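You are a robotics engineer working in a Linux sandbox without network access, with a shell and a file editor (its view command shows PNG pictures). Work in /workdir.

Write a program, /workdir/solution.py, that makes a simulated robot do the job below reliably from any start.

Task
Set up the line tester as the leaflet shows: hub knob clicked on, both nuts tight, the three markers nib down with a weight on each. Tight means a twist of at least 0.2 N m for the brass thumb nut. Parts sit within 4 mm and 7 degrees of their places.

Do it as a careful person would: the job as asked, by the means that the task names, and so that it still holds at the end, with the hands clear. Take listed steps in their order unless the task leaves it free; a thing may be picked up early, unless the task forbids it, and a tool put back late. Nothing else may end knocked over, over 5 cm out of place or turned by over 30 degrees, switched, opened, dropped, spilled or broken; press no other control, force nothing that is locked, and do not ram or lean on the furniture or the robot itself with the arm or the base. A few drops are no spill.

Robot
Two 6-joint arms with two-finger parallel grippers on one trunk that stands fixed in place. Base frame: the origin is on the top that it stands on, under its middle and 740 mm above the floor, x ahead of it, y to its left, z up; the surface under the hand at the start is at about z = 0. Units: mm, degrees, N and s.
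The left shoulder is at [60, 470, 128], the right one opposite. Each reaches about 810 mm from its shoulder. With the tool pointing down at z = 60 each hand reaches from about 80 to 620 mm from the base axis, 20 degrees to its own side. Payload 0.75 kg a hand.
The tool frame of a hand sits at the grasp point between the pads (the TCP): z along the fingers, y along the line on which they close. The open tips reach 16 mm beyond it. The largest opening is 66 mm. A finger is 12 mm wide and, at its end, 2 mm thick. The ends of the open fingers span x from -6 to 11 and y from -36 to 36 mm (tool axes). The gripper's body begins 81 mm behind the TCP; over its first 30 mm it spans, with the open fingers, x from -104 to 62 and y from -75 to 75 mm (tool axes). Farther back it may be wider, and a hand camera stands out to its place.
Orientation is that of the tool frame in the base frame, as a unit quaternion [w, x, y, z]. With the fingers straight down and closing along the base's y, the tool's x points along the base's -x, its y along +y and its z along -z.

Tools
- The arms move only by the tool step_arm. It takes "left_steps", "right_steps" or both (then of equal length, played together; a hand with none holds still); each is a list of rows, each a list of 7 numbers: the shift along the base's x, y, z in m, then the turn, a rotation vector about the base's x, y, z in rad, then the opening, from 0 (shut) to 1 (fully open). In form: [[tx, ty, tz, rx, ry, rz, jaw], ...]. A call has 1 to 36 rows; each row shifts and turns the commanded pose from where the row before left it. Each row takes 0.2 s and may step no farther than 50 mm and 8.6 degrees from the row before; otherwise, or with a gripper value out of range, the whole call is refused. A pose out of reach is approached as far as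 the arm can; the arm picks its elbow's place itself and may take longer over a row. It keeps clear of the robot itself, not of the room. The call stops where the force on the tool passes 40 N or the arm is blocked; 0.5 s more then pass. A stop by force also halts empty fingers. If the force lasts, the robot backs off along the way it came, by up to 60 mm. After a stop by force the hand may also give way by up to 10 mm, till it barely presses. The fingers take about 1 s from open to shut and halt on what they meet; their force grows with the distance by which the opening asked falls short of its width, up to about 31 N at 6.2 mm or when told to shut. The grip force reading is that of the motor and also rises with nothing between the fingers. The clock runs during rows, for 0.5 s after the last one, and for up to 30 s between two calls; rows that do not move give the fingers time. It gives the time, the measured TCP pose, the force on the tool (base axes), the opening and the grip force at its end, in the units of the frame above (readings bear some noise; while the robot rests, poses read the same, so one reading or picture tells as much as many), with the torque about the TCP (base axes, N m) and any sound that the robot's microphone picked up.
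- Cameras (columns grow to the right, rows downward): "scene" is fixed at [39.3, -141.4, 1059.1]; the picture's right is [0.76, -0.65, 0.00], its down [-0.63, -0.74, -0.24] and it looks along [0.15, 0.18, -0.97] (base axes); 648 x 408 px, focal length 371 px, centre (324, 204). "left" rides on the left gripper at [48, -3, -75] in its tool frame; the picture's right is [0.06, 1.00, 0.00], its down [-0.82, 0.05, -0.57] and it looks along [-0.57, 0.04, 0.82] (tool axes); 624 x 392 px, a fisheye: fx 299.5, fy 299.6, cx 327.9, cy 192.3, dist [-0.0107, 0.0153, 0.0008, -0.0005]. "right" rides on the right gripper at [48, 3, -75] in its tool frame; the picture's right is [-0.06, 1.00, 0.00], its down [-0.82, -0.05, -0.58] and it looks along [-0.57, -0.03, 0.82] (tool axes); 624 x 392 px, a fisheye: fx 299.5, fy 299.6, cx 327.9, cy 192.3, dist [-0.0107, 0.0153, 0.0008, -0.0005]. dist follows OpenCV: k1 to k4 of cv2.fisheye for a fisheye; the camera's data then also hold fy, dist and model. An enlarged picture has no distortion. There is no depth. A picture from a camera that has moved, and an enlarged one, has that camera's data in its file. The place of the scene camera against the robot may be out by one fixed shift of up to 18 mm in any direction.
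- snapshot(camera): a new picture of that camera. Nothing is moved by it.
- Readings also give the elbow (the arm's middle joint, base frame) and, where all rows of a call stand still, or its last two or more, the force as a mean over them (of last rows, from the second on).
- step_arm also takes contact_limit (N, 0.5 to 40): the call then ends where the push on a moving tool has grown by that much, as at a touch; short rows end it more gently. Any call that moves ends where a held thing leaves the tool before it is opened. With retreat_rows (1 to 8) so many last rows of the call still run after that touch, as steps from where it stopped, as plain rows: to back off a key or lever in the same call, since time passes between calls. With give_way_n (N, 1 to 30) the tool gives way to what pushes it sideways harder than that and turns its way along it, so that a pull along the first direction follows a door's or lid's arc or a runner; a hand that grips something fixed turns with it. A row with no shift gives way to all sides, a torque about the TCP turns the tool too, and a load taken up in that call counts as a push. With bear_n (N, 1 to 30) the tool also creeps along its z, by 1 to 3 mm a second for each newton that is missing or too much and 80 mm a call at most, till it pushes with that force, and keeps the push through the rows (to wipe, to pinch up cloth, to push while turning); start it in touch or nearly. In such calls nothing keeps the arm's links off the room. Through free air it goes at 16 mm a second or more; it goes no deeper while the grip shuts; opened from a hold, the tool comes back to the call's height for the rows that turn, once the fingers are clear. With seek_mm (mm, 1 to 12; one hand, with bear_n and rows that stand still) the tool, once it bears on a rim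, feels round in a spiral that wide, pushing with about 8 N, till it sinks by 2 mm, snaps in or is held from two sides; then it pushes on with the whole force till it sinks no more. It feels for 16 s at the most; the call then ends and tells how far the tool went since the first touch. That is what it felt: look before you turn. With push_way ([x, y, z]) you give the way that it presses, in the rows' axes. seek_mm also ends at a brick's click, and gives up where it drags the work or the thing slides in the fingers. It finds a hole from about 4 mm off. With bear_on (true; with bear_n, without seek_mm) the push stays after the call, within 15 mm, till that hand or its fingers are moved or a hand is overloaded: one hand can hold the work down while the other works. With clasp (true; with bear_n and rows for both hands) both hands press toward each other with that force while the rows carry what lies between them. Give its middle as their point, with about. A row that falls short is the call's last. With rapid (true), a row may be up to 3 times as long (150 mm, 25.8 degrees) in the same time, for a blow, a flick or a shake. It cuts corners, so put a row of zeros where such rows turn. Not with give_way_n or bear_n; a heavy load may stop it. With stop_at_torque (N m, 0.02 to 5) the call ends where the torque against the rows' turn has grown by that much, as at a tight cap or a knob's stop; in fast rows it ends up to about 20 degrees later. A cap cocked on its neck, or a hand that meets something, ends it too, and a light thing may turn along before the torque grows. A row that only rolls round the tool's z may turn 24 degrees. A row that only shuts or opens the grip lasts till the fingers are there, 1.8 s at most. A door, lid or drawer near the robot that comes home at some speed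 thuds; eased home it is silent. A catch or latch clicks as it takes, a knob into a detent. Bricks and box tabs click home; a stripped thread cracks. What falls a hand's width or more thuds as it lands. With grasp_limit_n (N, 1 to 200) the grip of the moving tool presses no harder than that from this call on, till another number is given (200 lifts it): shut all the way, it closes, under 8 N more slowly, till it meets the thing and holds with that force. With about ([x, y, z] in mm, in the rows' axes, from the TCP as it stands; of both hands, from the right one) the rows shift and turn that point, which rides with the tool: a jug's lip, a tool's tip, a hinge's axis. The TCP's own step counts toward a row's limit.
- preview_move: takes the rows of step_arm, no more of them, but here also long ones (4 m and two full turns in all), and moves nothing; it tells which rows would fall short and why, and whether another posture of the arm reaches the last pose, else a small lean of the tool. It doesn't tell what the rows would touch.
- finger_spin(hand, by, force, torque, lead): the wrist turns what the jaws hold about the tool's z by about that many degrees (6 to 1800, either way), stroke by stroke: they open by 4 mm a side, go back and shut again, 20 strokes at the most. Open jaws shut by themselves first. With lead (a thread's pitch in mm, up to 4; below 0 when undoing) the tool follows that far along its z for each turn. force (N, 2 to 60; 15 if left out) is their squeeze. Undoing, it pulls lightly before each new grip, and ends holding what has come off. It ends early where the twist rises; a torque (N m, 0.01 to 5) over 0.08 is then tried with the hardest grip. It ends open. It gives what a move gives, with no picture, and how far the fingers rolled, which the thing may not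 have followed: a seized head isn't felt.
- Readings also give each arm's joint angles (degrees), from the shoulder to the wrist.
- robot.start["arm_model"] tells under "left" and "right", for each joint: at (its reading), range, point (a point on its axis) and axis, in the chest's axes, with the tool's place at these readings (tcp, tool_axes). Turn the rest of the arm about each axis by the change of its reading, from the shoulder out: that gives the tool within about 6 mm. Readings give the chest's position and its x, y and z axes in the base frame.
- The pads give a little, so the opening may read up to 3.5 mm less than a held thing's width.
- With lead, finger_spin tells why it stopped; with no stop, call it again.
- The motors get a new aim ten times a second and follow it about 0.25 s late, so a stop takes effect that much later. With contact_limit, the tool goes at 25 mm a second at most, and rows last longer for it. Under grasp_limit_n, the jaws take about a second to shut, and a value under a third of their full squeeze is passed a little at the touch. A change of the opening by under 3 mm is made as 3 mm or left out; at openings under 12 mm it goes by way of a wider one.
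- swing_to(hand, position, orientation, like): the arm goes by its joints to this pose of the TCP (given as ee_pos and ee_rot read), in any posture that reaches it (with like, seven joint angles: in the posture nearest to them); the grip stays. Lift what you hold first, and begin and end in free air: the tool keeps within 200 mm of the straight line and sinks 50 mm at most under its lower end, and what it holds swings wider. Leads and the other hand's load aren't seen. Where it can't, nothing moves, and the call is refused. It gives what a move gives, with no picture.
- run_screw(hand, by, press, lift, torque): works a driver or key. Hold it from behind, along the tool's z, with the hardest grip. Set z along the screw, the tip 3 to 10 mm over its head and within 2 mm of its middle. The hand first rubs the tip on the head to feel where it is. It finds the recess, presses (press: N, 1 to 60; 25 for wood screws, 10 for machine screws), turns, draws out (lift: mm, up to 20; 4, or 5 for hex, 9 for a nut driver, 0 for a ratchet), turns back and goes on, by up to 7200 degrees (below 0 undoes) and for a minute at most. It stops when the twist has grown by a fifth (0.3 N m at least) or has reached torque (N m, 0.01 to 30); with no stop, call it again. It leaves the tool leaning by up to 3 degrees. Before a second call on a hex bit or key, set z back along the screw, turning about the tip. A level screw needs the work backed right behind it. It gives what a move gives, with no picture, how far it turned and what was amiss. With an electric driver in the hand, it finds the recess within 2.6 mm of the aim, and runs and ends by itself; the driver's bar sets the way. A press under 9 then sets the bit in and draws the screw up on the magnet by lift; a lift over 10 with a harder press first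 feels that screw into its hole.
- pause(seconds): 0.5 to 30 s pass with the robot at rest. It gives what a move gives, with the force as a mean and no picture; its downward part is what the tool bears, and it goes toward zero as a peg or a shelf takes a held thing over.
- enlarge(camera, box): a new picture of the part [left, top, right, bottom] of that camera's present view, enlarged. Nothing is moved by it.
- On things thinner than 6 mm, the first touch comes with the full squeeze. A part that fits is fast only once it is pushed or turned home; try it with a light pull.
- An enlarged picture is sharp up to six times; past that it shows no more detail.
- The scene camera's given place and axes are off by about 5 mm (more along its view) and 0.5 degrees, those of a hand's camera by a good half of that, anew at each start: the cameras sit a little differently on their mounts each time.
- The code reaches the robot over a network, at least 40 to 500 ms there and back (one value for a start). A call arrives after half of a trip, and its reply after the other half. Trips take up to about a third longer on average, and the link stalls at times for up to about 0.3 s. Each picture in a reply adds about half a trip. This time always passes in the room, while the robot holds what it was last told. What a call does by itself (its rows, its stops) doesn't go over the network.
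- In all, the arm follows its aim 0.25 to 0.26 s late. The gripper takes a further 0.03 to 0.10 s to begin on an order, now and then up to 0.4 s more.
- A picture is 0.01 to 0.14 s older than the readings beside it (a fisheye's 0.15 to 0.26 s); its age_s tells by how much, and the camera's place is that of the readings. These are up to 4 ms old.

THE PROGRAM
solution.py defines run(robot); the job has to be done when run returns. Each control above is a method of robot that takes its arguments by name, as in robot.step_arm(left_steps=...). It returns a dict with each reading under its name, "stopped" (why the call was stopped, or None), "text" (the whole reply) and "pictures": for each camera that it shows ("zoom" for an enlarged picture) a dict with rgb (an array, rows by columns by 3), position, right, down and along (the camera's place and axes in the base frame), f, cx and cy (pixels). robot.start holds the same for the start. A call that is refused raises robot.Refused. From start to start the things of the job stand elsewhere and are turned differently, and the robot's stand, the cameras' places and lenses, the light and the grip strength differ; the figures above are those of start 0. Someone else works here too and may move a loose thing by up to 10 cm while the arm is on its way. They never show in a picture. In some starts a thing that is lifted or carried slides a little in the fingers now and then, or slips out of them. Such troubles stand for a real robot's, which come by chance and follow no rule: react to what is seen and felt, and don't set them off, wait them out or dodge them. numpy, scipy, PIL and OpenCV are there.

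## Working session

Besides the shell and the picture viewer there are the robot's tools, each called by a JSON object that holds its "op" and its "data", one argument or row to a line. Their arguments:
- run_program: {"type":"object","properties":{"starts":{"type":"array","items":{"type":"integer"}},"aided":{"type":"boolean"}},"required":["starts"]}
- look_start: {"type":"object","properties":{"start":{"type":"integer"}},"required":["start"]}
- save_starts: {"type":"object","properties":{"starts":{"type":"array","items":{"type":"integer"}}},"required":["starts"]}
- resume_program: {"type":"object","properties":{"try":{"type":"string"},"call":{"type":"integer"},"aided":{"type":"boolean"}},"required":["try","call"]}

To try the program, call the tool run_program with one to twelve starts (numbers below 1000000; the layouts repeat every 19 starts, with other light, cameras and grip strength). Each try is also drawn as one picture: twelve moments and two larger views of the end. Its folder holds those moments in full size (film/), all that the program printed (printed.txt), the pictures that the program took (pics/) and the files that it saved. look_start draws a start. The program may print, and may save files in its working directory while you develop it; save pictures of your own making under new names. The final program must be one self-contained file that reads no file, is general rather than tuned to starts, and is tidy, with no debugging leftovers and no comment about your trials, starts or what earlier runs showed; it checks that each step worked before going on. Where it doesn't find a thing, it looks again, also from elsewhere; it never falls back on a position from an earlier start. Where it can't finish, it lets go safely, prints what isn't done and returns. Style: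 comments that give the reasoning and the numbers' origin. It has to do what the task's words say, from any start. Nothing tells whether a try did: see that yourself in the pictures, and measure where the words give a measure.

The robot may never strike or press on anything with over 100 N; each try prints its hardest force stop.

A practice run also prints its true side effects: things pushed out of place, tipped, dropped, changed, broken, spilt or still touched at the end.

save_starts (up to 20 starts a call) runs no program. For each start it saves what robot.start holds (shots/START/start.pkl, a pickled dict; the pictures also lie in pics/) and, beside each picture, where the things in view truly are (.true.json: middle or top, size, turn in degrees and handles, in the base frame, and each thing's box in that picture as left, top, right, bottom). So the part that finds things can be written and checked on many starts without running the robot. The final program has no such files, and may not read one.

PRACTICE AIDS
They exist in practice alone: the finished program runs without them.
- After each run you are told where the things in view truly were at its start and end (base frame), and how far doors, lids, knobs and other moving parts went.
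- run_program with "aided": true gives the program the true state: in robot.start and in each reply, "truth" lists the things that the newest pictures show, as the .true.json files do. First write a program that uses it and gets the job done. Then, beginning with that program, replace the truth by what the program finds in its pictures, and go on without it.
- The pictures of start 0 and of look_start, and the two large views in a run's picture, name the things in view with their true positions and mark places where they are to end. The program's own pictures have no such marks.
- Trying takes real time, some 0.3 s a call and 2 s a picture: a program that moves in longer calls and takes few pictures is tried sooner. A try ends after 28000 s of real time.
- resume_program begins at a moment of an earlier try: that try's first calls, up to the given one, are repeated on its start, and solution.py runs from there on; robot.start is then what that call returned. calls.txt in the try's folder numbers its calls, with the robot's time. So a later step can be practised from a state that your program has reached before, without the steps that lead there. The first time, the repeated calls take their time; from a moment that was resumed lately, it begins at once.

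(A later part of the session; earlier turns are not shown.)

```bash
cd /workdir && cat src/80_run.py; cat dev/tower.py | head -60
```

```text
# ---------------------------------------------------------------------------
# The job.
# ---------------------------------------------------------------------------

ATTEMPTS = 8
# How far a weight may lean off, round by round: the task's 4 mm, less a margin as long as that can be had.
LEANS = (3.2, 3.2, 3.2, 3.3, 3.4, 3.6, 4)


class Step:
    """One line of the leaflet: a kind of part, its seat, the height at which it meets what takes it, and that."""

    def __init__(self, kind, y, z, mouth, host=None, fall=0):
        self.kind, self.y, self.z, self.depth, self.host, self.part = kind, y, z, mouth - z, host, None
        self.short = {KNOB: 3, NUT: THREAD}.get(kind, 0)  # by so much it stays off its seat till pressed or turned
        self.fall = fall  # by so much it is let slide down by itself


def sits(part, seat, short=0):
    """Whether a part is on its seat, or up to so much short of it.

    Its post or hole centres it better than a picture tells: beside them it would be 12 mm off or
    more. A knob or nut gets the benefit of the doubt, since pulling at it would lift the tester.
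    Only a bush can hold a marker upright, and only a marker a weight at that height.
    """
    doubt = 3 if part.kind is WEIGHT else 2 if part.kind in MARKERS.values() else 1.6 if short else 1
    miss = (part.T - seat)[:3, 3]
    return (length(miss[:2]) < 6.5 * doubt and -4 * doubt < miss[2] < short + 3.2 * min(doubt, 2)
            and angle(part.T[:3, 2], Z) < 5.5 * DEG * doubt)


def lean(part, seat):
    """How far a part's middle is off the axis of its seat."""
    return length(apply(inv(seat), part.centre)[:2])


class Job:
    def __init__(self, robot):
        self.bench = Bench(robot)
        self.fitter = Fitter(self.bench)
        self.mishaps = (Trouble, robot.Refused)
        self.steps = []

    def begin(self):
        self.bench.look_for_tester()
        self.bench.survey()
        self.steps = self.leaflet()

    def leaflet(self):
        """Each marker goes into the hole beside the dot of its colour.

        The thin ring jams if it is pushed down its spindle, and a push on a marker tips the turntable.
        """
        colours = max(itertools.permutations(MARKERS),
                      key=lambda order: sum(self.bench.dots[pair] for pair in zip(HOLES, order)))
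        turntable, bridge = Step(TURNTABLE, 0, 29, SPINDLE_TOP), Step(BRIDGE, 0, 79, POST_TOP)
        bushes = [Step(BUSH, y, 79, 91, bridge) for y in HOLES]
        markers = [Step(MARKERS[colour], bush.y, 39, 107, bush, fall=5) for colour, bush in zip(colours, bushes)]
        return [Step(RING, 0, PLATE_TOP, SPINDLE_TOP, fall=11), turntable, Step(CARD, 0, 37, 59, turntable),
                Step(KNOB, 0, 39, 59, turntable), *(Step(SLEEVE, y, PLATE_TOP, POST_TOP) for y in POSTS), bridge,
                *(Step(NUT, y, 91, POST_TOP) for y in POSTS), *bushes, *markers,
                *(Step(WEIGHT, marker.y, 162, 177, marker, fall=5) for marker in markers)]

    def seat(self, step):
        return self.bench.plate.T @ shift(0, step.y, step.z)

    def fetch(self, part, seat, rise):
        """Gets a part into a hand that can put it on its seat, by way of other places if need be."""
        fitter, planner = self.fitter, self.fitter.planner
        if part.kind is CARD:
            cost, *leg = planner.card_leg(part, seat)
            if cost == np.inf:
                raise Trouble('no way to take the card')
            fitter.pick_card(leg[0], part, *leg[1:])
            return leg[0]
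        for _ in range(6):
            # Where there is no way with room to spare, the fingertips may brush what the part lies on.
            legs = (planner.first_leg(part, seat, rise, slack) for slack in (0, 2, 4))
            cost, *leg = next((leg for leg in legs if leg[0] < np.inf), [np.inf])
            if cost == np.inf:
                break
            hand, hold, tool, place = leg
            part.T = tool @ hold
            if part.kind is TURNTABLE:  # once held it fills the picture, so the arm is located at its goal beforehand
                fitter.go_to(hand, shift(z=60) @ fitter.tool_for(hand, part, place, hold, rise))
                self.bench.locate(hand)
            fitter.pick(hand, part, tool)
            if place is seat:
                return hand
            fitter.put(hand, place)
            fitter.let_go(hand)
        raise Trouble(f'no way to take the {part.name}')

    def mount(self, step):
        bench, fitter, seat = self.bench, self.fitter, self.seat(step)
        loose = [part for part in bench.parts if part.kind is step.kind and not part.mounted]
        if not loose:
            raise Trouble(f'no {step.kind.name} is to be seen')
        part = min(loose, key=lambda part: length(part.centre - seat[:3, 3]))
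        hand, height = None, step.short + step.fall
        if not sits(part, seat, step.short):
            hand = self.fetch(part, seat, step.depth + 20)
            if step.kind is CARD:
                fitter.put_card(hand, seat)
            else:
                fitter.put(hand, seat @ shift(z=height), step.depth - height, step.host and step.host.part)
        elif step.kind is NUT or step.kind is WEIGHT and lean(part, seat) > LEANS[0]:
            hand, tool = fitter.best_hand(part, holds(step.kind))
            fitter.grip(hand, part, tool)
            height = (part.T - seat)[2, 3]
            if step.kind is WEIGHT:
                fitter.straighten(hand, (part.T - seat)[:3, 3] * (X + Y))
        if step.kind is NUT:
            fitter.tighten(hand, seat, height)
        if hand and hand.part:
            fitter.let_go(hand, np.clip((hand.T @ hand.hold - seat)[2, 3], 0, step.fall))
        if step.kind is KNOB:
            fitter.press_home(part)
        if step.short:  # pressing and twisting may shift the plate
            bench.follow_plate()
        if not sits(part, self.seat(step)):
            raise Trouble(f'the {part.name} does not sit in its place')
        step.part, part.mounted, part.T = part, True, self.seat(step)

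    def shows_on_seat(self, step, part):
        """Looks closely for a part on its seat, or on the way down to it. A weight may lean with its marker."""
        seat = self.seat(step)
        if step.kind is not WEIGHT:
            return self.bench.confirm(part, [shift(z=rise) @ seat for rise in np.arange(0, step.short + 1, 3)])

        def leaning(foot):  # about the middle of the bush, 69 mm below
            return pose(foot, align(Z, foot - seat[:3, 3] + 69 * Z))
        guesses = [seat] + [leaning(apply(seat, (x, y, 0))) for x in range(-18, 19, 4) for y in (-6, -2, 2, 6)]
        if not self.bench.confirm(part, guesses, [other.part for other in self.steps if other.kind in (BRIDGE, BUSH)]):
            return False
        part.T = leaning(part.T[:3, 3])
        step.host.part.T = part.T @ shift(z=step.host.z - step.z)
        return True

    def free_hands(self):
        for hand in sorted(self.bench.hands, key=lambda hand: -hand.T[2, 3]):
            self.fitter.free(hand)

    def recover(self, step):
        """Frees the hands, and finds out anew how things stand."""
        bench = self.bench
        self.fitter.planner.failed += [hand.aim for hand in bench.hands]
        self.free_hands()
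        bench.follow_plate()
        # A part that was let go or let fall over its seat may well be on it.
        part = step.kind.at(self.seat(step))
        bench.parts = [other for other in bench.parts if other.kind is not step.kind or other.mounted
                       or length((other.centre - part.centre)[:2]) > 30]
        if bench.missing(step.kind) and self.shows_on_seat(step, part):
            bench.parts.append(part)
        else:
            bench.survey()

    def insist(self, action, remedy):
        for attempt in range(ATTEMPTS):
            try:
                if attempt:
                    remedy()
                return action()
            except self.mishaps as mishap:
                print(f'Trouble: {mishap}.')
        raise Trouble(f'{ATTEMPTS} attempts have failed')

    def review(self, within):
        """A weight in its place proves all that is under it. One that is farther off is due again."""
        self.bench.follow_plate()
        for step in self.steps:
            if step.kind is WEIGHT and step.part:
                if not self.shows_on_seat(step, step.part) or lean(step.part, self.seat(step)) > within:
                    step.part.mounted, step.part = False, None

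    def work(self):
        self.insist(self.begin, self.free_hands)
        for within in LEANS:
            for step in self.steps:
                if not step.part:
                    self.insist(functools.partial(self.mount, step), functools.partial(self.recover, step))
            self.insist(functools.partial(self.review, within), self.free_hands)
            if all(step.part for step in self.steps):
                break


def run(robot):
    job = Job(robot)
    try:
        job.work()
    except Trouble as trouble:
        print(f'Giving up: {trouble}.')
    finally:
        for hand in job.bench.hands * 2:  # twice, in case one hand is in the other's way
            with contextlib.suppress(*job.mishaps):
                job.fitter.free(hand)
    undone = [step.kind.name for step in job.steps if not step.part] if job.steps else ['the whole job']
    print(f'Not done: {", ".join(undone)}.' if undone else 'The line tester is set up.')
"""tower.py RUN from to: true places of bushes/markers/weights/turntable when they change"""
import sys,glob; sys.path.insert(0,'/workdir/dev')
from rec import *
d=glob.glob('/workdir/runs/'+sys.argv[1])[0]
L=[e for e in load(d,False) if e[0]!='note']; last={}
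for i,e in enumerate(L):
    if isinstance(e[2],dict) and e[2].get('pictures') and int(sys.argv[2])<=i<=int(sys.argv[3]):
        s=''
        for t in e[2].get('truth') or []:
            n=t['name'].split()[-1]; c=np.array(t['centre']).astype(int)
            if n in('bush','marker','weight','turntable','card') and abs(c[0]-358)<25 and c[2]>30:
                k=(n,round((c[1]+5)/36)); v='%s t%d'%(str(c.tolist()).replace(' ',''),min(t['tilt'],180-t['tilt']))+(' r%d'%t.get('turn',0) if n in('turntable','card') else '')
                if last.get(k)!=v: s+=' %s%s;'%(n[:4],v)
                last[k]=v
        if s: print(i,s)
```

```bash
cd /workdir && cat src/50_bench.py
```

```text
# ---------------------------------------------------------------------------
# The bench: what stands where, and the ways of the hands over it.
# ---------------------------------------------------------------------------

ODD_POSTURES = 1.2  # mm by which close-ups disagree, since they are taken with the wrist far round
# Where parts are looked for, as the middle and half the size in the tester's frame: the board with
# 100 mm round it, and all that the arms reach, back to the mast.
NEAR, FAR = ((-20, 0), (280, 480)), ((-75, 0), (335, 600))


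class Trunk(Body):
    """A fixed part of the robot. By preview_move, a hand is kept 0 to 14 mm off it, as it happens to be turned."""

    def distance(self, points):
        beyond = super().distance(points) - 14
        return np.maximum(beyond, beyond / 4)  # so that a plan in need may try those 14 mm


class Bench:
    def __init__(self, robot):
        self.robot = robot
        self.hands = [Hand(robot, side) for side in ('right', 'left')]
        self.frame = None  # the tester's pose at the start
        self.scene = self.correction = None  # the fixed camera's view, and how far it is from its given place
        self.landmarks, self.holders, self.parts = [], [], []
        self.feared = []  # where missing parts may be; the hands keep clear of these too
        self.dots = collections.Counter()  # how often each hole's dot was seen in each colour
        self.chance = np.random.default_rng(0)  # so that a second search looks from other places
        # The top itself, the mast over the base frame's origin, and the arms' feet.
        self.furniture = [Body([TOP]), Trunk([Drum(50, 0, 30), Drum(20, 30, 700)])]
        self.furniture += [Trunk([Drum(110, 0, 72), Drum(64, 72, 160)], pose(hand.kinematics.shoulder * [1, 1, 0]))
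                           for hand in self.hands]

    @property
    def plate(self):
        return self.landmarks[1]

    def things(self, but=None):
        return [body for body in self.landmarks + self.holders + self.parts if body is not but]

    def other(self, hand):
        return self.hands[hand is self.hands[0]]

    def gaps(self, points, room, obstacles):
        """The least distance from the points to each obstacle that is within 30 mm or so."""
        gaps = [30.0]
        for body in obstacles:
            near = np.linalg.norm(points - body.centre, axis=1) < body.size + room + 30
            if near.any():
                gaps.append((body.distance(points[near]) - room[near]).min())
        return np.array(gaps)

    def clearance(self, hand, q):
        points, room = hand.skin(q, hand.width if hand.part else max(hand.jaw, hand.width))
        if hand.part:
            load = apply(hand.calibration.true_pose(q) @ hand.hold, surface(hand.part.kind))
            points, room = np.vstack([points, load]), np.r_[room, np.zeros(len(load))]
        other = self.other(hand)
        obstacles = self.things(hand.part) + self.feared + self.furniture + [other.body(), *other.links()]
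        return self.gaps(points, room, obstacles).min()

    def raised(self, hand, q, level):
        """The posture with the tool lifted to that level, and drawn in as far as reach demands."""
        T = hand.calibration.true_pose(q)
        if T[2, 3] < level:
            inward = unit((hand.kinematics.shoulder - T[:3, 3]) * [1, 1, 0])
            for pull in range(0, 200, 15):
                lifted = hand.calibration.joints_for(pose(pull * inward + (level - T[2, 3]) * Z) @ T, q, 1)
                if hand.kinematics.room(lifted) > 2:
                    return lifted
            return q - np.array([0, (level - T[2, 3]) / 400, 0, 0, 0, 0])
        return q

    def detours(self, hand, goal):
        """Lists of postures to go through: ever higher ones, then with the arm folded up, as past the mast."""
        folded = [np.r_[q[0], (hand.REST if q[4] > 0 else hand.LEVEL)[1:]] for q in (hand.wanted, goal)]
        ways = [(level, []) for level in (0, 110, 150, 190, 230, 270, 320, 370)]
        ways += itertools.product((0, 200, 300), (folded[:1], folded[1:], folded))
        for level, via in ways:
            yield [self.raised(hand, hand.wanted, level), *via, self.raised(hand, goal, level)]

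    def bent(self, hand, q):
        other = q + self.chance.normal(0, 6 * DEG, 6)
        return other if hand.kinematics.room(other) > 2 else q

    def route(self, hand, goal):
        """The lowest way to a posture that keeps 20 mm from everything (less near its ends), and its shortfall.

        A shortfall of 1 leaves 4 mm in the open, and uses up the palm's own 7 mm of room near the ends.
        Where all detours are tight, the best of them is bent at random till it is not.
        """
        ends = [(hand.calibration.true_pose(q)[:3, 3], self.clearance(hand, q)) for q in (hand.wanted, goal)]
        detours, least, best_via, best_way = self.detours(hand, goal), np.inf, [], None
        for k in range(120):
            via = next(detours, None) or [self.bent(hand, q) for q in best_via]
            stops = [hand.wanted, *via, goal]
            way = [q for a, b in zip(stops, stops[1:]) for q in hand.swing(a, b)] or [goal]
            short = 0
            for q in way:
                here = hand.calibration.true_pose(q)[:3, 3]
                wanted = min(20, *(gap - 2 + 0.1 * length(here - end) for end, gap in ends))
                short = max(short, (wanted - self.clearance(hand, q)) / (8 + 0.4 * max(wanted, 0)))
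                if short >= least:
                    break
            else:
                least, best_via, best_way = short, via, way
            if least <= 0.002 * k:
                break
        return best_way, least

    def travel(self, hand, goal):
        hand.get_in_step()
        if goal[4] * hand.wanted[4] < 0:  # rows cannot be trusted through a straight wrist
            this, that = (hand.REST, hand.LEVEL) if goal[4] < 0 else (hand.LEVEL, hand.REST)
            self.travel(hand, this)
            if not hand.swing_to(that):
                raise Trouble(f'the {hand.side} wrist does not bend over')
        way, short = self.route(hand, goal)
        if short > 1:
            raise NoWay(f'no free way for the {hand.side} arm')
        hand.trim = hand.trim / 2
        hand.follow(way, 3)

    def rest(self, hand):
        if length(hand.wanted - hand.REST) > 0.05:
            self.travel(hand, hand.REST)

    def register(self, view, doubt):
        """Moves a view to where the board and the base plate fit it. Returns the fit."""
        given, fits = view.T, []
        points, tangents = visible_edges(view, self.landmarks, self.holders + self.parts)
        if len(points) < 25:
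            return None
        about, moves = doubt
        miss = np.sqrt(sum(np.mean(np.sum((view.project(apply(twist(move, about), points))
                                           - view.project(points)) ** 2, axis=1)) for move in moves))
        starts = search_turn(view, points, tangents, min(10, 3 * miss / view.f / DEG)) if miss > 6 else []
        screens = view.screens
        for start in [np.eye(4), *starts]:
            motion = start
            for blur in (np.clip(2 * miss, 2.5, 7), 2):
                view.T, view.screens = inv(motion) @ given, [body.at(inv(motion) @ body.T) for body in screens]
                sight = (view, *visible_edges(view, self.landmarks, self.holders + self.parts, margin=1))
                fit = Fit([sight], 3 * moves, about, blur)
                motion = motion @ fit.motion
            surprise = length(np.linalg.solve(moves.T, difference(motion @ pose(about), pose(about)))) ** 2
            fits.append((fit, motion, surprise))
        # A shadow can pass for the board's edge, so a large correction needs many edges behind it.
        fit, motion, surprise = max(fits, key=lambda entry: entry[0].hits.sum() - entry[2] / 2)
        if fit.share < 0.4 or fit.hits.sum() < 20 + surprise:
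            fit, motion = None, np.eye(4)
        view.T, view.screens = inv(motion) @ given, [body.at(inv(motion) @ body.T) for body in screens]
        return fit

    def locate(self, hand):
        """Learns from the tester in a wide picture where the hand truly is. Returns whether it could."""
        view = hand.picture(AHEAD, 0.95)
        view.screens.append(self.other(hand).body())
        fit = self.register(view, (hand.T[:3, 3], hand.calibration.doubt(hand.q)))
        if fit:
            hand.calibration.learn(hand.q, view.T @ inv(hand.mount), (1 + 300 / fit.hits.sum()) * fit.spread)
        return fit is not None

    def find_tester(self, view):
        """Tries the board and the plate in every place within reach, facing the robot within 40 degrees."""
        edges = [line_ for body in (BOARD, PLATE) for line_ in body.shapes[0].edges(None, body.size / 16)]
        points, tangents = map(np.vstack, zip(*edges))
        maps = edge_maps(view, max(3, 11 * view.f / length(view.eye - 350 * X)))
        places = np.stack(np.meshgrid(np.arange(180, 560, 7), np.arange(-300, 300, 7), [0]), -1).reshape(-1, 1, 3)
        found = []
        for yaw in np.arange(-40, 40.1, 1.25) * DEG:
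            score = edge_scores(view, maps, *view.normals(places + points @ rz(yaw).T, tangents @ rz(yaw).T)).mean(1)
            found.append((score.max(), pose(places[score.argmax(), 0], rz(yaw))))
        fits = []
        for _, frame in sorted(found, key=lambda entry: -entry[0])[:5]:
            sight = (view, *visible_edges(view, [BOARD.at(frame), PLATE.at(frame)], spacing=4))
            fit = Fit([sight], freedom(np.eye(3) * 15, np.diag([0.7, 0.7, 2]) * DEG), frame[:3, 3], 3)
            moved = fit.motion @ frame
            fits.append((fit.share, pose(moved[:3, 3] * [1, 1, 0], rz(np.arctan2(moved[1, 0], moved[0, 0])))))
        share, frame = max(fits, key=lambda entry: entry[0])
        if share > 0.45:
            self.frame, self.landmarks = frame, [BOARD.at(frame), PLATE.at(frame)]
            self.holders = [body.at(frame) for body in HOLDERS + KEEP_OFF]
            self.furniture[0] = Body([TOP, *WALLS], frame)
        return share > 0.45

    def overview(self):
        view = View(self.robot.snapshot(camera='scene')['pictures']['scene'])
        view.screens = self.arms()
        return view

    def look_for_tester(self):
        """With the arms at rest, then swung in, so that they hide other things and their own cameras help."""
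        for inward in (0, 25, 50):
            for hand, side in zip(self.hands, (1, -1)):
                self.travel(hand, hand.REST + [side * inward * DEG, 0, 0, 0, 0, 0])
            views = [self.overview()] + [hand.picture(AHEAD, 0.95) for hand in self.hands if inward]
            if any(map(self.find_tester, views)):
                return
        raise Trouble('the tester is not to be seen')

    def vantage(self, hand, point, distance, slopes, swerve=0):
        """A posture from which the camera sees a point clear of the fingers, at the first slope that allows it."""
        toward = point - hand.kinematics.shoulder
        heading = rz(np.arctan2(toward[1], toward[0]) + swerve * DEG)
        for slope in slopes:
            eye = point - distance * (heading @ ry((90 + slope) * DEG))[:, 2]
            axes = heading @ ry((103 + slope) * DEG)
            q = hand.calibration.joints_for(pose(eye - axes @ hand.mount[:3, 3], axes), rounds=1)
            if eye[0] > 30 and hand.kinematics.room(q) > 5 and self.clearance(hand, q) > 20:
                return q
        return None

    def tour(self, hand, side, area):
        """Seven postures that between them show one half of an area best; the first is over the plate."""
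        (x, _), (deep, wide) = area
        rows, columns = range(x - deep + 20, x + deep, 25), range(0, side * wide, side * 25)
        points = apply(self.frame, list(itertools.product(rows, columns, [25])))
        spots = [(apply(self.frame, (-130, side * 110, 0)), 0)]
        spots += itertools.product(self.chance.choice(points, 30, replace=False), (-80, 0, 80))
        options = []
        for spot, swerve in spots:
            q = self.vantage(hand, spot, 335, (80, 68, 56), swerve)
            if q is not None:
                camera = hand.calibration.true_pose(q) @ hand.mount
                local = apply(inv(camera), points)
                seen = np.all(np.abs(local[:, :2] - AHEAD[:2] * local[:, 2:]) < (0.95, 0.29) * local[:, 2:], axis=1)
                for body in self.holders:
                    seen[seen] = ~body.hides(points[seen], camera[:3, 3], 8)
                options.append((q, seen))
        # Parts mostly lie on the board or next to it, unless they have been missed there.
        # Each further view of a place is worth a third.
        worth, stops = np.where(self.landmarks[0].distance(points) < 50, 1 if area is NEAR else 0.1, 0.4), []
        for k in range(min(7, len(options))):
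            q, seen = max(options, key=lambda option: worth @ option[1]) if k else options[0]
            worth = np.where(seen, worth / 3, worth)
            stops.append(q)
        for k in range(1, len(stops)):
            stops[k:] = sorted(stops[k:], key=lambda q: length((q - stops[k - 1]) * [2, 2, 2, 1, 1, 1]))
        return stops

    def arms(self):
        return [body for hand in self.hands for body in (hand.body(), *hand.links())]

    def from_above(self, point, radius):
        """The fixed camera's picture of so many mm round a point, or None if that is out of its view."""
        half = radius * self.scene.f / apply(inv(self.scene.T), point)[2] * self.scene.size / self.scene.size[1]
        box = np.clip(self.scene.project(point) + [-half, half], 0, self.scene.size)
        if np.any(box[1] - box[0] < 30):
            return None
        view = View(self.robot.enlarge(camera='scene', box=box.astype(int).ravel().tolist())['pictures']['zoom'])
        view.T, view.screens = self.correction @ view.T, self.arms()
        return view

    def scene_views(self, area):
        self.scene = self.overview()
        given = self.scene.T
        self.register(self.scene, (self.frame[:3, 3], any_way(8, 0.4)))
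        self.correction = self.scene.T @ inv(given)
        rows, last = ([-20], 330) if area is NEAR else ([-280, -20, 180], 550)
        spots = apply(self.frame, list(itertools.product(rows, range(-last, last + 1, 220), [0])))
        views = [view for spot in spots if (view := self.from_above(spot, 210))]
        fit = Fit([(view, *visible_edges(view, self.landmarks, self.holders + self.parts)) for view in views],
                  any_way(4, 0.3), self.frame[:3, 3], 2.5)
        self.correction = inv(fit.motion) @ self.correction
        for view in views:
            view.T = inv(fit.motion) @ view.T
        return views

    def follow_plate(self):
        """The base plate stands loose and slides at about 5 N, with all that is on it.

        With the arms at rest, the fixed camera sees the same edges by which it was itself located.
        """
        for hand in self.hands:
            self.rest(hand)
        view, plate = self.from_above(self.plate.centre, 180), self.plate
        sight = (view, *visible_edges(view, [plate], self.things(plate), 4, margin=4))
        fits = [Fit([sight], freedom([5 * X, 5 * Y], [3 * DEG * Z]), plate.centre, blur) for blur in (2, 6, 14)]
        fit = max(fits, key=lambda fit: fit.share)
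        moved = np.abs(apply(fit.motion @ plate.T - plate.T, plate.corners)).max()
        if fit.share > 0.5 and fit.count > 60 and moved > 0.8:
            for body in [plate, *(part for part in self.parts if part.mounted)]:
                body.T = fit.motion @ body.T
        return fit

    def hand_views(self, hand, postures):
        """From each posture, three pictures side by side."""
        views, hand.jaw = [], OPEN
        for q in postures:
            try:
                self.travel(hand, q)
            except NoWay:
                continue
            if hand.mount is hand.given_mount:
                hand.find_own_fingers()
            self.locate(hand)
            views += [(hand.picture(AHEAD + x * X, 0.37), hand.q) for x in (-0.66, 0, 0.66)]
        for view, q in views:  # by now the arm is better known than it was at the first pictures
            T = hand.calibration.true_pose(q, hand.calibration.lasting_state())
            view.T, view.screens = T @ hand.mount, [hand.body().at(T)]
        return [view for view, _ in views]

    def heights(self, points, bodies):
        """The top of the highest of these level bodies under each point."""
        top = np.zeros(len(points))
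        for body in bodies:
            for shape in body.solids:
                z = shape.hulls[0][:, 2].max()
                over = shape.distance(apply(inv(body.T), points) * [1, 1, 0] + (z - 0.1) * Z) < 0
                top[over] = np.maximum(top[over], body.T[2, 3] + z)
        return top

    def rise(self, part):
        """How far a part is lifted straight up, to come clear of a block or a post that holds it."""
        points = apply(part.T, surface(part.kind))
        fixed = [body for body in self.things(part) if body not in self.parts or body.mounted]
        return max(35, self.heights(points, fixed).max() - points[:, 2].min() + 20)

    def is_borne(self, part):
        """Whether a part rests on something, propped up if it leans, give or take half the board's thickness."""
        points = apply(part.T, surface(part.kind))
        solid = [self.furniture[0], self.landmarks[0], self.holders[-1]]  # the top, the board and the leaflet
        if part.kind not in MARKERS.values():
            solid.append(self.holders[0])  # only markers stand in the block
        if min(body.distance(points).min() for body in solid) < -4.4:
            return False
        if part.kind in (CARD, TURNTABLE):  # these hide what they lie on
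            return True
        gap = np.min([body.distance(points) for body in [self.furniture[0], *self.things(part), *self.feared]], axis=0)
        propped = np.ptp(points[gap < gap.min() + 3.5, 2]) > 5.5
        return gap.min() < 4.5 and (propped or not 0.12 < abs(part.T[2, 2]) < 0.99)

    def fit_resting(self, part, views, slack):
        fit = fit_part(part, views, self.things(part), leeway(part, 4), max(2.5, 5 * slack), slack)
        if 0.98 < abs(part.T[2, 2]) < 0.9999 and part.size < 40:  # small parts lean by 20 degrees or not at all
            upright = align(part.T[:3, 2], np.sign(part.T[2, 2]) * Z)
            part.T = twist(np.r_[0, 0, 0, rotvec(upright)], part.centre) @ part.T
            fit = fit_part(part, views, self.things(part), leeway(part, 2), 5 * slack, slack)
        self.ground(part)
        return fit

    def ground(self, part, within=4.5):
        """What a small part rests on tells its height better than pictures from above do."""
        gap = apply(part.T, part.corners)[:, 2].min() - self.heights(part.centre[None], self.landmarks)[0]
        if -7 < gap < within and part.size < 40 and not 0.12 < abs(part.T[2, 2]) < 0.99:
            part.T = shift(z=-gap) @ part.T

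    def find_parts(self, views, kinds, area, seldom=False, suspect=None):
        """What may be a missing part of these kinds in an area, the likeliest first. A suspect is fitted as well."""
        kinds = [kind for kind in kinds if self.missing(kind)]
        if not kinds:
            return []
        grid = np.stack(np.meshgrid(*(np.arange(m - h, m + h, CELL) for m, h in zip(*area)), indexing='ij'), -1)
        cells = apply(self.frame, np.insert(grid, 2, 0, axis=2).reshape(-1, 3))
        level = [part for part in self.parts if part.kind in FLAT]
        tops = cells + (self.heights(cells, self.landmarks + self.holders + level)[:, None] + 14) * Z
        shown = [view.shows(tops, self.things() + self.furniture[1:], border=12) for view in views]
        for view in views:
            view.explain(self.things())
        # Pictures from the same place tell the same, so a cell counts in the one it is most central in.
        off = [np.where(mask, np.abs(view.project(tops) / view.size - 0.5).max(1), 9)
               for view, mask in zip(views, shown)]
        for (a, view), (b, other) in itertools.permutations(enumerate(views), 2):
            if length(view.eye - other.eye) < 20:
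                shown[a] &= off[a] <= off[b]
        free = np.all([body.distance(tops) > 12 for body in self.holders[len(HOLDERS):]]
                      + [Body.distance(body, tops) > 0 for body in self.furniture[1:]], axis=0)
        shown = [(mask & free).reshape(grid.shape[:2]) for mask in shown]
        cells[:, 2] = self.heights(cells, self.landmarks + level)
        facing = np.arctan2(self.frame[1, 0], self.frame[0, 0])
        stances = [kind.at(resting(kind, tilt * DEG, facing + 2 * np.pi * k / count, lift * Z)) for kind in kinds
                   for tilt, lift, count in [*kind.stances, *(kind.seldom if seldom else ())] for k in range(count)]
        guesses = list(likely_parts(views, stances, cells.reshape(*grid.shape[:2], 3), shown, 3 if suspect else 9))
        found = []
        for guess, seen_in in guesses + [(suspect, views)] * bool(suspect):
            for part in look_alikes(guess):
                fit = self.fit_resting(part, seen_in, ODD_POSTURES if suspect else 0.4)
                part.evidence = fit.evidence / len(seen_in) ** 0.5
                if part.evidence > -8 and self.is_borne(part):
                    found.append(part)
        return sorted(found, key=lambda part: -part.evidence)

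    def admit(self, part):
        """Adds a part to the known ones, if one of its kind is missing and its place is free."""
        points = apply(part.T, surface(part.kind))
        if self.missing(part.kind) and all(other.distance(points).min() > -3 for other in self.parts):
            self.parts.append(part)
        return part in self.parts

    def missing(self, kind):
        return kind.count - sum(part.kind is kind for part in self.parts)

    def look_round(self, area):
        """Pictures of an area from all three cameras. The dots on the base plate are read from them, too."""
        views = []
        for hand, side in zip(self.hands, (-1, 1)):
            self.rest(self.other(hand))
            views += self.hand_views(hand, self.tour(hand, side, area))
        self.rest(self.hands[1])
        views += self.scene_views(area)
        for view, y in itertools.product(views, HOLES):
            dot = apply(self.plate.T, circle(2, PLATE_TOP + 0.5, 8, (DOT_X, y))[0])
            if view.shows(dot, self.things(), 1).all():
                self.dots[y, view.colour(dot)] += 1
        return views

    def survey(self):
        """Finds all loose parts anew. If one is missing, the search is widened."""
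        views = self.look_round(NEAR)
        self.feared = [part.kind.at(part.T) for part in self.parts if not part.mounted]
        self.feared += [kind.at(self.frame @ pose(hole)) for hole in BLOCK_HOLES for kind in MARKERS.values()]
        self.parts = [part for part in self.parts if part.mounted]
        self.identify(views, NEAR)
        views.clear()  # they take 300 MB
        if any(map(self.missing, FLAT + SMALL)):
            self.identify(self.look_round(FAR), FAR)

    def identify(self, views, area):
        """Large parts first: what is found no longer distracts from the rest, hence the repeats."""
        inspected = []

        def weigh(suspects):
            def is_new(part):
                return all(length(part.centre - spot) > 14 for spot in inspected)
            while admitted := [part for part in suspects if is_new(part) and self.admit(part)]:
                suspects = [part for part in suspects if part not in admitted and len(inspected) < 14]
                # Chance likenesses reach an evidence of about 10; which end is which shows only from near.
                for part in admitted:
                    if part.evidence < 14 or abs(part.T[2, 2]) < 0.99:
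                        inspected.append(part.centre)
                        self.inspect(part)

        for kinds, seldom, least in ((FLAT, False, 2), (FLAT, True, 2), (SMALL, False, 6), (SMALL, False, 4)):
            weigh([part for part in self.find_parts(views, kinds, area, seldom) if part.evidence > least])
        weigh(self.feared)
        weigh(self.find_parts(views, SMALL, area, True))
        self.feared = [part for part in self.feared if self.missing(part.kind) and part not in self.parts]

    def close_views(self, part):
        """Pictures of a part from three sides, as far apart as the nearer arm can manage."""
        hand = min(self.hands, key=lambda hand: length(hand.kinematics.shoulder - part.centre))
        self.rest(self.other(hand))
        views, ways, hand.jaw = [], [], OPEN
        postures = [self.vantage(hand, part.centre, 190 + part.size, slopes, swerve)
                    for slopes in ((52, 64), (78, 90)) for swerve in range(-105, 106, 35)]
        eyes = [(q, (hand.calibration.true_pose(q) @ hand.mount)[:3, 3]) for q in postures if q is not None]
        eyes = [(q, unit(eye - part.centre)) for q, eye in eyes if not any(
            body.hides(part.centre[None] + 12 * unit(eye - part.centre), eye, 3)[0] for body in self.things(part)[1:])]
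        for _ in range(min(3, len(eyes))):
            q, way = max(eyes, key=lambda eye: min((angle(eye[1], way) for way in ways),
                                                   default=abs(eye[1] @ part.T[:3, 2])))
            ways.append(way)
            with contextlib.suppress(NoWay):
                self.travel(hand, q)
                self.locate(hand)
                views.append(hand.look(part.centre, 60 + part.size))
        return views

    def confirm(self, part, guesses, references=()):
        """Whether a close look shows the part within a few mm of one of these poses. Corrects its pose.

        Parts next to it may be given as references; it is then measured against these, to about 0.5 mm.
        """
        views, fits = self.close_views(part), []
        for view in views:
            sight = (view, *visible_edges(view, references, [body for body in self.things() if body not in references]))
            view.T = inv(Fit([sight], any_way(1.5, 0.2), part.centre, 5).motion) @ view.T
            view.explain(self.things(part))
        for guess in map(part.at, guesses):
            fit = fit_part(guess, views, self.things(part), any_way(2, 2), 7, 0.4 if references else ODD_POSTURES)
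            fits.append((fit, guess.T))
        fit, part.T = max(fits, key=lambda entry: entry[0].evidence)
        part.evidence = fit.evidence / 3 ** 0.5
        return part.evidence > 10

    def inspect(self, part):
        """Looks closely at a doubtful part, and puts in its place what is truly there, if anything."""
        views = self.close_views(part)
        self.parts.remove(part)
        area = apply(inv(self.frame), part.centre), (36, 36)
        found = self.find_parts(views, FLAT if part.kind in FLAT else SMALL, area, True, part) if views else []
        found += [part] * bool(not views or part.evidence > 20)  # twice the best chance likeness
        any(self.admit(other) for other in found if other.evidence > 10)
```

```bash
cd /workdir && sed -n 60,213p src/20_vision.py; cat src/30_kit.py; cat dev/late.py
```

```text
    def colour(self, points):
        """The name of the colour at these points. The bench is near grey, which takes out the cast."""
        neutral = np.median(self.rgb[::4, ::4], axis=(0, 1))
        red, green, blue = np.median(sample(self.rgb, self.project(points)[None])[0], axis=0) / neutral + 0.05
        if red > 1.7 * green:
            return 'red'
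        return 'yellow' if red > 1.5 * blue else 'blue' if blue > 1.5 * red else 'grey'

    def contrast(self, pixels, normals, reach):
        """Strength of the colour step across each edge, at each pixel up to reach from it."""
        across = np.arange(-reach - 1, reach + 2)[None, :, None] * normals[:, None]
        along = (normals[:, ::-1] * [1, -1])[:, None]
        tone = sum(sample(self.tone, pixels[:, None] + across + k * along) for k in (-2, -1, 0, 1, 2)) / 5
        return np.sqrt(np.mean((tone[:, 2:] - tone[:, :-2]) ** 2, axis=2)) / 2

    def edges_near(self, pixels, normals, reach):
        """Offsets (pixels) of the steps across each edge, and how sure each is (0 to 1)."""
        step = self.contrast(pixels, normals, reach + 3)
        before, here, after = step[:, 2:-4], step[:, 3:-3], step[:, 4:-2]
        peak = (here > before) & (here >= after)
        offset = np.arange(-reach, reach + 1) + np.clip(
            0.5 * (after - before) / (2 * here - before - after + 1e-6), -0.5, 0.5)
        # A true edge is sharp; shadows and shading fall off over more than three pixels.
        sharp = np.maximum(here - 0.8 * np.minimum(step[:, :-6], step[:, 6:]) - self.grain, 0)
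        peak &= sample(self.explained, pixels[:, None] + offset[..., None] * normals[:, None]) == 0
        return offset, peak * sharp ** 2 / (sharp ** 2 + (0.35 + self.grain) ** 2)


def sample(image, pixels):
    pixels = np.clip(pixels, -9, 9999).astype(np.float32)
    return cv2.remap(image, pixels[..., 0], pixels[..., 1], cv2.INTER_LINEAR, borderMode=cv2.BORDER_REPLICATE)


def visible_edges(view, bodies, others=(), spacing=7, margin=0.0):
    points, tangents = [np.zeros((0, 3))], [np.zeros((0, 3))]
    for body in bodies:
        p, t = body.edges(view.eye, spacing / view.f)
        shown = view.shows(p, [b for b in (*bodies, *others) if b is not body], margin)
        points.append(p[shown])
        tangents.append(t[shown])
    points, tangents = np.vstack(points), np.vstack(tangents)
    new = view.explained[tuple(view.project(points).round().astype(int).T[::-1])] == 0
    return points[new], tangents[new]


class Fit:
    """The rigid motion that lays edges onto pictures.

    sights: (view, points, tangents) for each picture. freedom: one row (shift, turn about the
    point) for each way in which they may move, as long as the expected error. slack: the mm by
    which the pictures may disagree among themselves. Every step near an edge draws on it,
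    weighted by a bell whose width shrinks from blur to one pixel.
    """

    def __init__(self, sights, freedom, about, blur=4.0, slack=0.0):
        self.sights = [sight for sight in sights if len(sight[1])]
        self.freedom, self.about, self.slack = np.array(freedom, float).reshape(-1, 6), about, slack
        ways = len(self.freedom)
        boldness = np.concatenate([np.linalg.norm(tangents, axis=1) for _, _, tangents in sights] + [[]])
        self.amount, self.motion, self.hits = np.zeros(ways + 2 * len(self.sights)), np.eye(4), 0 * boldness
        information = prior = np.eye(len(self.amount))
        while self.sights:
            rates, offsets, sure = self.measure(int(2.5 * blur) + 2)
            change = np.zeros(len(self.amount))
            for _ in range(4):
                miss = offsets - (rates @ change)[:, None]
                pull = sure * np.exp(-0.5 * (miss / blur) ** 2)
                # Neighbouring points err alike, so each counts as good to 1.5 bell widths only.
                pull *= (boldness / (pull.sum(1) + 0.15) / (1.5 * blur) ** 2)[:, None]
                information = (rates.T * pull.sum(1)) @ rates + prior
                change += np.linalg.solve(information, rates.T @ (pull * miss).sum(1) - self.amount - change)
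            self.amount += change
            self.motion = twist(self.amount[:ways] @ self.freedom, about)
            if blur <= 0.8:
                self.hits = boldness * (sure * np.exp(-0.5 * (miss / 1.1) ** 4)).max(1)
                break
            blur = max(0.8, blur * 0.62)
        self.count = boldness.sum()
        self.share = self.hits.sum() / max(self.count, 1)
        self.evidence = self.hits.sum() - 0.45 * (boldness ** 1.5).sum()  # edges found, against edges missed
        self.spread = self.freedom.T @ np.linalg.inv(information)[:ways, :ways] @ self.freedom

    def measure(self, reach):
        """How fast each edge point moves across its edge with each amount, and the steps near it."""
        rates, offsets, sure = [], [], []
        for k, (view, points, tangents) in enumerate(self.sights):
            moved = apply(self.motion, points)
            pixels, normals = view.normals(moved, tangents @ self.motion[:3, :3].T)
            local = (moved - view.eye) @ view.T[:3, :3]
            depth = np.maximum(local[:, 2:], 5)
            lean = (normals * local[:, :2]).sum(1, keepdims=True) / depth
            gain = (np.c_[normals, -lean] * view.f / depth) @ view.T[:3, :3].T
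            nudge = np.eye(len(self.amount))[len(self.freedom) + 2 * k:][:2] * self.slack * view.f / depth.mean()
            rates.append(normals @ nudge)
            rates[-1][:, :len(self.freedom)] = (
                np.c_[gain, np.cross(moved - apply(self.motion, self.about), gain)] @ self.freedom.T)
            found = view.edges_near(pixels + nudge @ self.amount, normals, reach)
            offsets.append(found[0])
            sure.append(found[1] * view.inside(pixels)[:, None])
        return np.vstack(rates), np.vstack(offsets), np.vstack(sure)


def freedom(shifts=(), turns=()):
    return np.array([np.r_[s, 0, 0, 0] for s in shifts] + [np.r_[0, 0, 0, t] for t in turns], float)


def any_way(mm, degrees):
    return freedom(np.eye(3) * mm, np.eye(3) * degrees * DEG)


def edge_maps(view, width):
    """For eight directions, how near each pixel is to an edge across that direction."""
    dx, dy = (cv2.Sobel(view.tone, cv2.CV_32F, *order) / 8 for order in ((1, 0), (0, 1)))
    xx, xy, yy = (cv2.GaussianBlur(m.mean(2), (0, 0), 0.7) for m in (dx * dx, dx * dy, dy * dy))
    step = np.sqrt(np.hypot(xx - yy, 2 * xy))
    sharp = cv2.morphologyEx(step, cv2.MORPH_TOPHAT, np.ones((7, 7), np.uint8))
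    sharp *= step > 0.6 * cv2.dilate(step, np.ones((3, 3), np.uint8))  # a strong edge is no wider than a weak one
    sure = sharp ** 2 / (sharp ** 2 + (0.25 + view.grain) ** 2)
    sure[view.explained > 0] = 0
    twice = np.arctan2(2 * xy, xx - yy)
    maps = []
    for k in range(8):
        one = (sure * np.maximum(np.cos(twice - k * np.pi / 4), 0) ** 4).astype(np.float32)
        one = cv2.dilate(one, np.ones((2 * int(width / 2) + 1,) * 2, np.uint8))
        maps.append(cv2.GaussianBlur(one, (0, 0), max(0.4, width / 2)))
    return np.array(maps)


def direction(normals):
    return np.round(np.arctan2(normals[..., 1], normals[..., 0]) * 8 / np.pi).astype(int) % 8


def edge_scores(view, maps, pixels, normals):
    """How well edges at these pixels agree with the picture; 0 outside of it."""
    spot = np.round(np.clip(pixels, 0, view.size - 1)).astype(int)
    return maps[direction(normals), spot[..., 1], spot[..., 0]] * view.inside(pixels)


def search_turn(view, points, tangents, degrees, keep=4):
    """Turns of the scene about the camera, up to so many degrees, under which its edges fit best."""
    step = max(4.0 / view.f, degrees * DEG / 12)
    maps = edge_maps(view, step * view.f * 1.3)
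    pick = np.linspace(0, len(points) - 1, min(len(points), 250)).astype(int)
    sight, normals = points[pick] - view.eye, view.normals(points[pick], tangents[pick])[1]
    fine, coarse = (np.arange(-int(degrees * DEG / s), int(degrees * DEG / s) + 1) * s for s in (step, 1.5 * step))
    grid = np.stack(np.meshgrid(coarse, fine, fine, indexing='ij'), -1)[..., ::-1]
    grid = grid @ align(Z, unit(sight).mean(0)).T
    score = np.zeros(grid.shape[:3])
    for k, layer in enumerate(grid):
        turned = sight @ Rotation.from_rotvec(layer.reshape(-1, 3)).as_matrix().transpose(0, 2, 1)
        score[k] = edge_scores(view, maps, view.project(turned + view.eye), normals).mean(1).reshape(score.shape[1:])
    peaks = np.argwhere(score == ndimage.maximum_filter(score, 3))
    peaks = sorted(map(tuple, peaks), key=lambda index: -score[index])[:keep]
    return [twist(np.r_[0, 0, 0, grid[index]], view.eye) for index in peaks]
# ---------------------------------------------------------------------------
# The kit. Its sizes were measured in close-ups, to about 0.3 mm. The tester's frame lies on the
# bench under the spindle, with the coloured dots toward -x. A part's frame lies in the middle of
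# its foot, with z up as the leaflet has it mounted.
# ---------------------------------------------------------------------------

BOARD_TOP, PLATE_TOP, SPINDLE_TOP, POST_TOP = 9, 21, 41, 109
POSTS, DOT_X = (-114, 114), -86
HOLES = (34, -55, 74)  # loaded in this order the turntable stays level; two weights on one side tip it
STAND_RADIUS = 30
BLOCK_HOLES = [(-91, y, 13) for y in (215, 275, 335)]
PITCH, THREAD = 1.25, 7.6  # M8; a nut slides down its post to this far over the bridge

BOARD = Body([Box((-179.7, -380, 0), (139.7, 380, BOARD_TOP))])
PLATE = Body([Box((-94.6, -134.7, BOARD_TOP), (94.6, 134.7, PLATE_TOP)),
              Drum(4, PLATE_TOP, SPINDLE_TOP, (0, 1.5), foot_seen=False),
              *[Drum(4, PLATE_TOP, POST_TOP, (0, 1), (0, y), foot_seen=False) for y in POSTS],
              *[Mark(5.3, PLATE_TOP, at=(DOT_X, y)) for y in HOLES]])
HOLDERS = [Body([Box((-107, 198, BOARD_TOP), (-73, 352, 64), seen=False)]),  # the markers' block
           Body([Drum(STAND_RADIUS, BOARD_TOP, 39, at=(50, -270), seen=False),  # the card's stand and its peg
                 Drum(6, 39, 47, at=(50, -270), seen=False)]),
           Body([Box((-176, y - 7, BOARD_TOP), (-124, y + 7, 19), seen=False) for y in (-70, 70)])]  # bridge rests
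CLOTH = [(28, -444), (8, -444), (-45, -492), (-45, -640), (15, -700), (100, -560), (85, -482)]
KEEP_OFF = [Body([Hull([(x, y, z) for x, y in CLOTH for z in (0, 15)] + [*circle(50, 50, 8, (15, -550))[0]]),
                  Box((-110, -645, 0), (-45, -484, 30), seen=False)]),
            Body([Hull([(x, y, z) for x, z in ((163, 0), (298, 282), (330, 0)) for y in (-20, 412)])])]  # leaflet
TOP = Box((-900, -900, -200), (900, 900, 0))
# The bench stands in a corner: the wall behind it, the whiteboard on the wall to its right, and that one's tray.
WALLS = [Box((378, -900, 0), (900, 900, 900)), Box((-900, -900, 0), (900, -678, 900)),
         Box((-900, -900, 0), (-435, -600, 330))]

# How a part may be found resting: (tilt of its axis in degrees, height over what is under it,
# number of headings to try). 26 degrees is a part with one side on the board's edge.
STANDS = [(0, 0, 1)]
TUMBLES = [(0, 0, 1), (26, 0, 8), (90, 0, 16), (180, 0, 1)]


class Kind(Body):
    """A sort of part. It is gripped across width, at one of the heights in grips."""

    def __init__(self, name, colour, shapes, width, grips, stances, seldom=(), count=1):
        super().__init__(shapes)
        self.name, self.colour, self.count = name, colour, count
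        self.width, self.grips, self.stances, self.seldom = width, grips, stances, seldom
        self.height, self.middle = self.corners[:, 2].max(), self.middle * Z
        self.kind, self.mounted, self.evidence = self, False, 0.0


RING = Kind('bearing ring', 'yellow', [Drum(16, 0, 8), Mark(4.5, 8, 1, 1), Mark(4.5, 0, -1, 1)],
            32, (8, 9.5), [(0, 0, 1), (26, 0, 12)], [(50, 0, 12), (90, 0, 16)])
TURNTABLE = Kind('turntable', 'grey', [Drum(85, 0, 8), Drum(8, 8, 30, (0, 1.5), foot_seen=False)],
                 16, (19,), STANDS, [(5, 0, 12), (10, 0, 12)])
CARD = Kind('card', 'grey', [Drum(80, 0, 2), Mark(8.75, 2)],
            2, (), [(0, 30, 1)], [(0, 0, 1), (0, 14, 1), *itertools.product((8, 16, 25, 35), (-15, 0, 15), [12])])
KNOB = Kind('hub knob', 'red', [Drum(14, 0, 24, (0, 1.5)), Mark(8.2, 0, -1, 1)], 28, (14,), TUMBLES)
SLEEVE = Kind('sleeve', 'grey', [Drum(10, 0, 58, side=0.7), Mark(4.5, 58, 1, 1), Mark(4.5, 0, -1, 1)],
              20, (44, 30), [(0, 0, 1), (90, 0, 15)], [(78, 0, 24)], count=2)
BRIDGE = Kind('bridge', 'yellow', [Box((-20, -130, 0), (20, 130, 12)),
                                   *[Mark(11.9, 12, 1, 1, (0, y)) for y in HOLES],
                                   *[Mark(4.75, 12, 1, 1, (0, y)) for y in POSTS]],
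              40, (5,), [(0, 10, 1)], [(0, 0, 120), (0, 10, 120)])
NUT = Kind('nut', 'yellow', [Drum(12.75, 4, 15.2), Drum(8.2, 0, 4), Mark(4.3, 15.2), Mark(4.3, 0, -1)],
           26, (10, 13, 6.5), TUMBLES, [(38, 0, 12)], count=2)
BUSH = Kind('bush', 'grey', [Drum(15, 12, 28), Drum(11.5, 0, 12), Mark(8.5, 28, 1, 2), Mark(8.5, 0, -1)],
            30, (23, 20, 16), TUMBLES, count=3)
MARKERS = {colour: Kind(name + ' marker', colour,
                        [Drum(8, 122, 138, (0, 1)), Drum(8, 18, 122), Drum(3, 0, 18, seen=False)],
                        16, (120,), [(0, 4, 1)], [(90, 0, 60), (82, 0, 60)])
           for name, colour in (('black', 'grey'), ('blue', 'blue'), ('red', 'red'))}
WEIGHT = Kind('weight', 'grey', [Drum(12.5, 13.6, 22, (0, 1.5), side=FAINT), Drum(12.5, 0, 13.6, side=FAINT),
                                 Mark(8.4, 0, -1, 1)], 25, (12,), TUMBLES, count=3)
FLAT = [TURNTABLE, CARD, BRIDGE]  # others may come to lie on these
SMALL = [RING, KNOB, SLEEVE, NUT, BUSH, *MARKERS.values(), WEIGHT]


def span(part, hold):
    """A part's size between the pads, which may hold it by its sides or by its ends."""
    return part.height if abs(hold[1, 2]) > 0.7 else part.width


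@functools.lru_cache(None)
def surface(kind):
    """Points all over a part, near enough to each other that no post passes between them."""
    axes = (np.linspace(a, b, int((b - a) / 7) + 2) for a, b in zip(kind.corners.min(0), kind.corners.max(0)))
    grid = np.array(list(itertools.product(*axes)))
    return np.vstack([kind.corners, grid[kind.distance(grid) < 0.1]])
"""resume a plain run: the first NDONE steps are taken as done"""
import sys; sys.path.insert(0,'/workdir/dev')
import instr, lib
def run(robot):
    def begin(s):
        B=s.bench; B.look_for_tester()
        for y,c in zip(lib.HOLES,('blue','red','grey')): B.dots[y,c]+=1
        s.steps=s.leaflet()
        for st in s.steps[:NDONE]:
            st.part=st.kind.at(s.seat(st)); st.part.mounted=True; B.parts.append(st.part)
        B.survey(); instr.checkpoint(s,str(NDONE))
    robot.start['pictures']={c:robot.snapshot(camera=c)['pictures'][c] for c in ('left','right')}
    robot.start.setdefault('arm_model',lib.pickle.load(open('/workdir/shots/0/start.pkl','rb'))['arm_model'])
    rb=instr.install(robot); lib.Job.begin=begin; lib.run(rb)
```

```bash
cd /workdir && ls runs/038_start50 && ls runs/038_start50/pics | tail -50 | tr '\n' ' ' && tail -70 runs/038_start50/calls.txt | cut -c1-150 && cat runs/038_start50/pics/$(ls runs/038_start50/pics | grep json | tail -1); cat dev/seq.py; df -h /workdir | tail -1
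```

```text
calls.txt
film
film.png
pics
printed.txt
solution.py
834_zoom.json 834_zoom.png 836_zoom.json 836_zoom.png 837_zoom.json 837_zoom.png 841_zoom.json 841_zoom.png 842_zoom.json 842_zoom.png 856_zoom.json 856_zoom.png 859_zoom.json 859_zoom.png 861_zoom.json 861_zoom.png 862_zoom.json 862_zoom.png 864_zoom.json 864_zoom.png 865_zoom.json 865_zoom.png 867_zoom.json 867_zoom.png 868_zoom.json 868_zoom.png 872_zoom.json 872_zoom.png 873_zoom.json 873_zoom.png 875_zoom.json 875_zoom.png 876_zoom.json 876_zoom.png 878_zoom.json 878_zoom.png 879_zoom.json 879_zoom.png 883_zoom.json 883_zoom.png 884_zoom.json 884_zoom.png 886_zoom.json 886_zoom.png 887_zoom.json 887_zoom.png 890_zoom.json 890_zoom.png 891_zoom.json 891_zoom.png 761 1950.9 s enlarge
762 1951.5 s enlarge
763 1959.9 s step_arm
764 1960.3 s enlarge
765 1961.0 s enlarge
766 1971.2 s step_arm
767 1972.5 s step_arm
768 1980.8 s step_arm
769 1982.7 s step_arm
770 1983.1 s enlarge
771 1983.7 s enlarge
772 1991.9 s step_arm
773 1992.3 s enlarge
774 1993.0 s enlarge
775 1999.5 s step_arm
776 1999.9 s enlarge
777 2000.6 s enlarge
778 2009.1 s step_arm
779 2017.3 s step_arm
780 2019.2 s step_arm
781 2019.6 s enlarge
782 2020.3 s enlarge
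783 2023.4 s step_arm
784 2026.3 s step_arm
785 2028.2 s step_arm
786 2029.7 s step_arm
787 2031.3 s step_arm
788 2034.0 s step_arm
789 2035.7 s step_arm
790 2037.4 s step_arm
791 2039.1 s step_arm
792 2040.8 s step_arm
793 2042.3 s step_arm
794 2045.0 s step_arm
795 2045.4 s enlarge
796 2054.0 s step_arm
797 2056.3 s step_arm
798 2056.7 s enlarge
799 2063.7 s step_arm
800 2064.1 s enlarge
801 2064.7 s enlarge
802 2070.5 s step_arm
803 2070.9 s enlarge
804 2071.5 s enlarge
805 2075.7 s step_arm
806 2076.1 s enlarge
807 2076.7 s enlarge
808 2085.6 s step_arm
809 2093.7 s step_arm
810 2095.7 s step_arm
811 2096.1 s enlarge
812 2096.8 s enlarge
813 2104.3 s step_arm
814 2104.7 s enlarge
815 2105.4 s enlarge
816 2111.5 s step_arm
817 2111.9 s enlarge
818 2112.6 s enlarge
819 2122.6 s step_arm
820 2123.9 s step_arm
821 2132.1 s step_arm
822 2132.5 s enlarge
823 2133.2 s enlarge
824 2141.4 s step_arm
825 2141.8 s enlarge
826 2142.4 s enlarge
827 2149.0 s step_arm
828 2149.4 s enlarge
829 2150.0 s enlarge
830 2158.2 s step_arm
{"position": [281.4, 145.6, 331.4], "right": [0.8145, 0.5795, -0.0303], "down": [0.2868, -0.3565, 0.8891], "along": [0.5045, -0.7329, -0.4565], "f": 772.1, "cx": 324.0, "cy": 634.7, "age_s": 0.188}"""seq.py RUN [a b]: calls of a plain run; S = scene picture, L/R hand pictures (w = wide)"""
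import sys,glob,os,json
d='/workdir/runs/'+sys.argv[1]; rows=[l.split() for l in open(d+'/calls.txt')]
fs=sorted(glob.glob(d+'/pics/*.json'),key=lambda f:int(os.path.basename(f).split('_')[0])); sc=json.load(open(d+'/pics/000_scene.json'))['position']; fs=iter([f for f in fs if int(os.path.basename(f).split('_')[0])>0])
out=[]
for r in rows:
    t={'step_arm':'.','swing_to':'~'}.get(r[3])
    if not t: j=json.load(open(next(fs))); t='S' if j['position']==sc else 'w' if j['f']<345 else 'p'; t=t if r[3]=='enlarge' else 'O'
    out.append((int(r[0]),float(r[1]),t))
if len(sys.argv)>2: print(' '.join('%d%s%s'%(c,t,'%.0f'%(s-out[c-2][1]) if t in '.~' else '') for c,s,t in out if int(sys.argv[2])<=c<=int(sys.argv[3])))
else: print(' '.join('%d(%ds)'%(c,s) for k,(c,s,t) in enumerate(out) if t=='S' and out[k-1][2] not in 'SO'))
/dev/vda        252G   17G   65G  21% /
```

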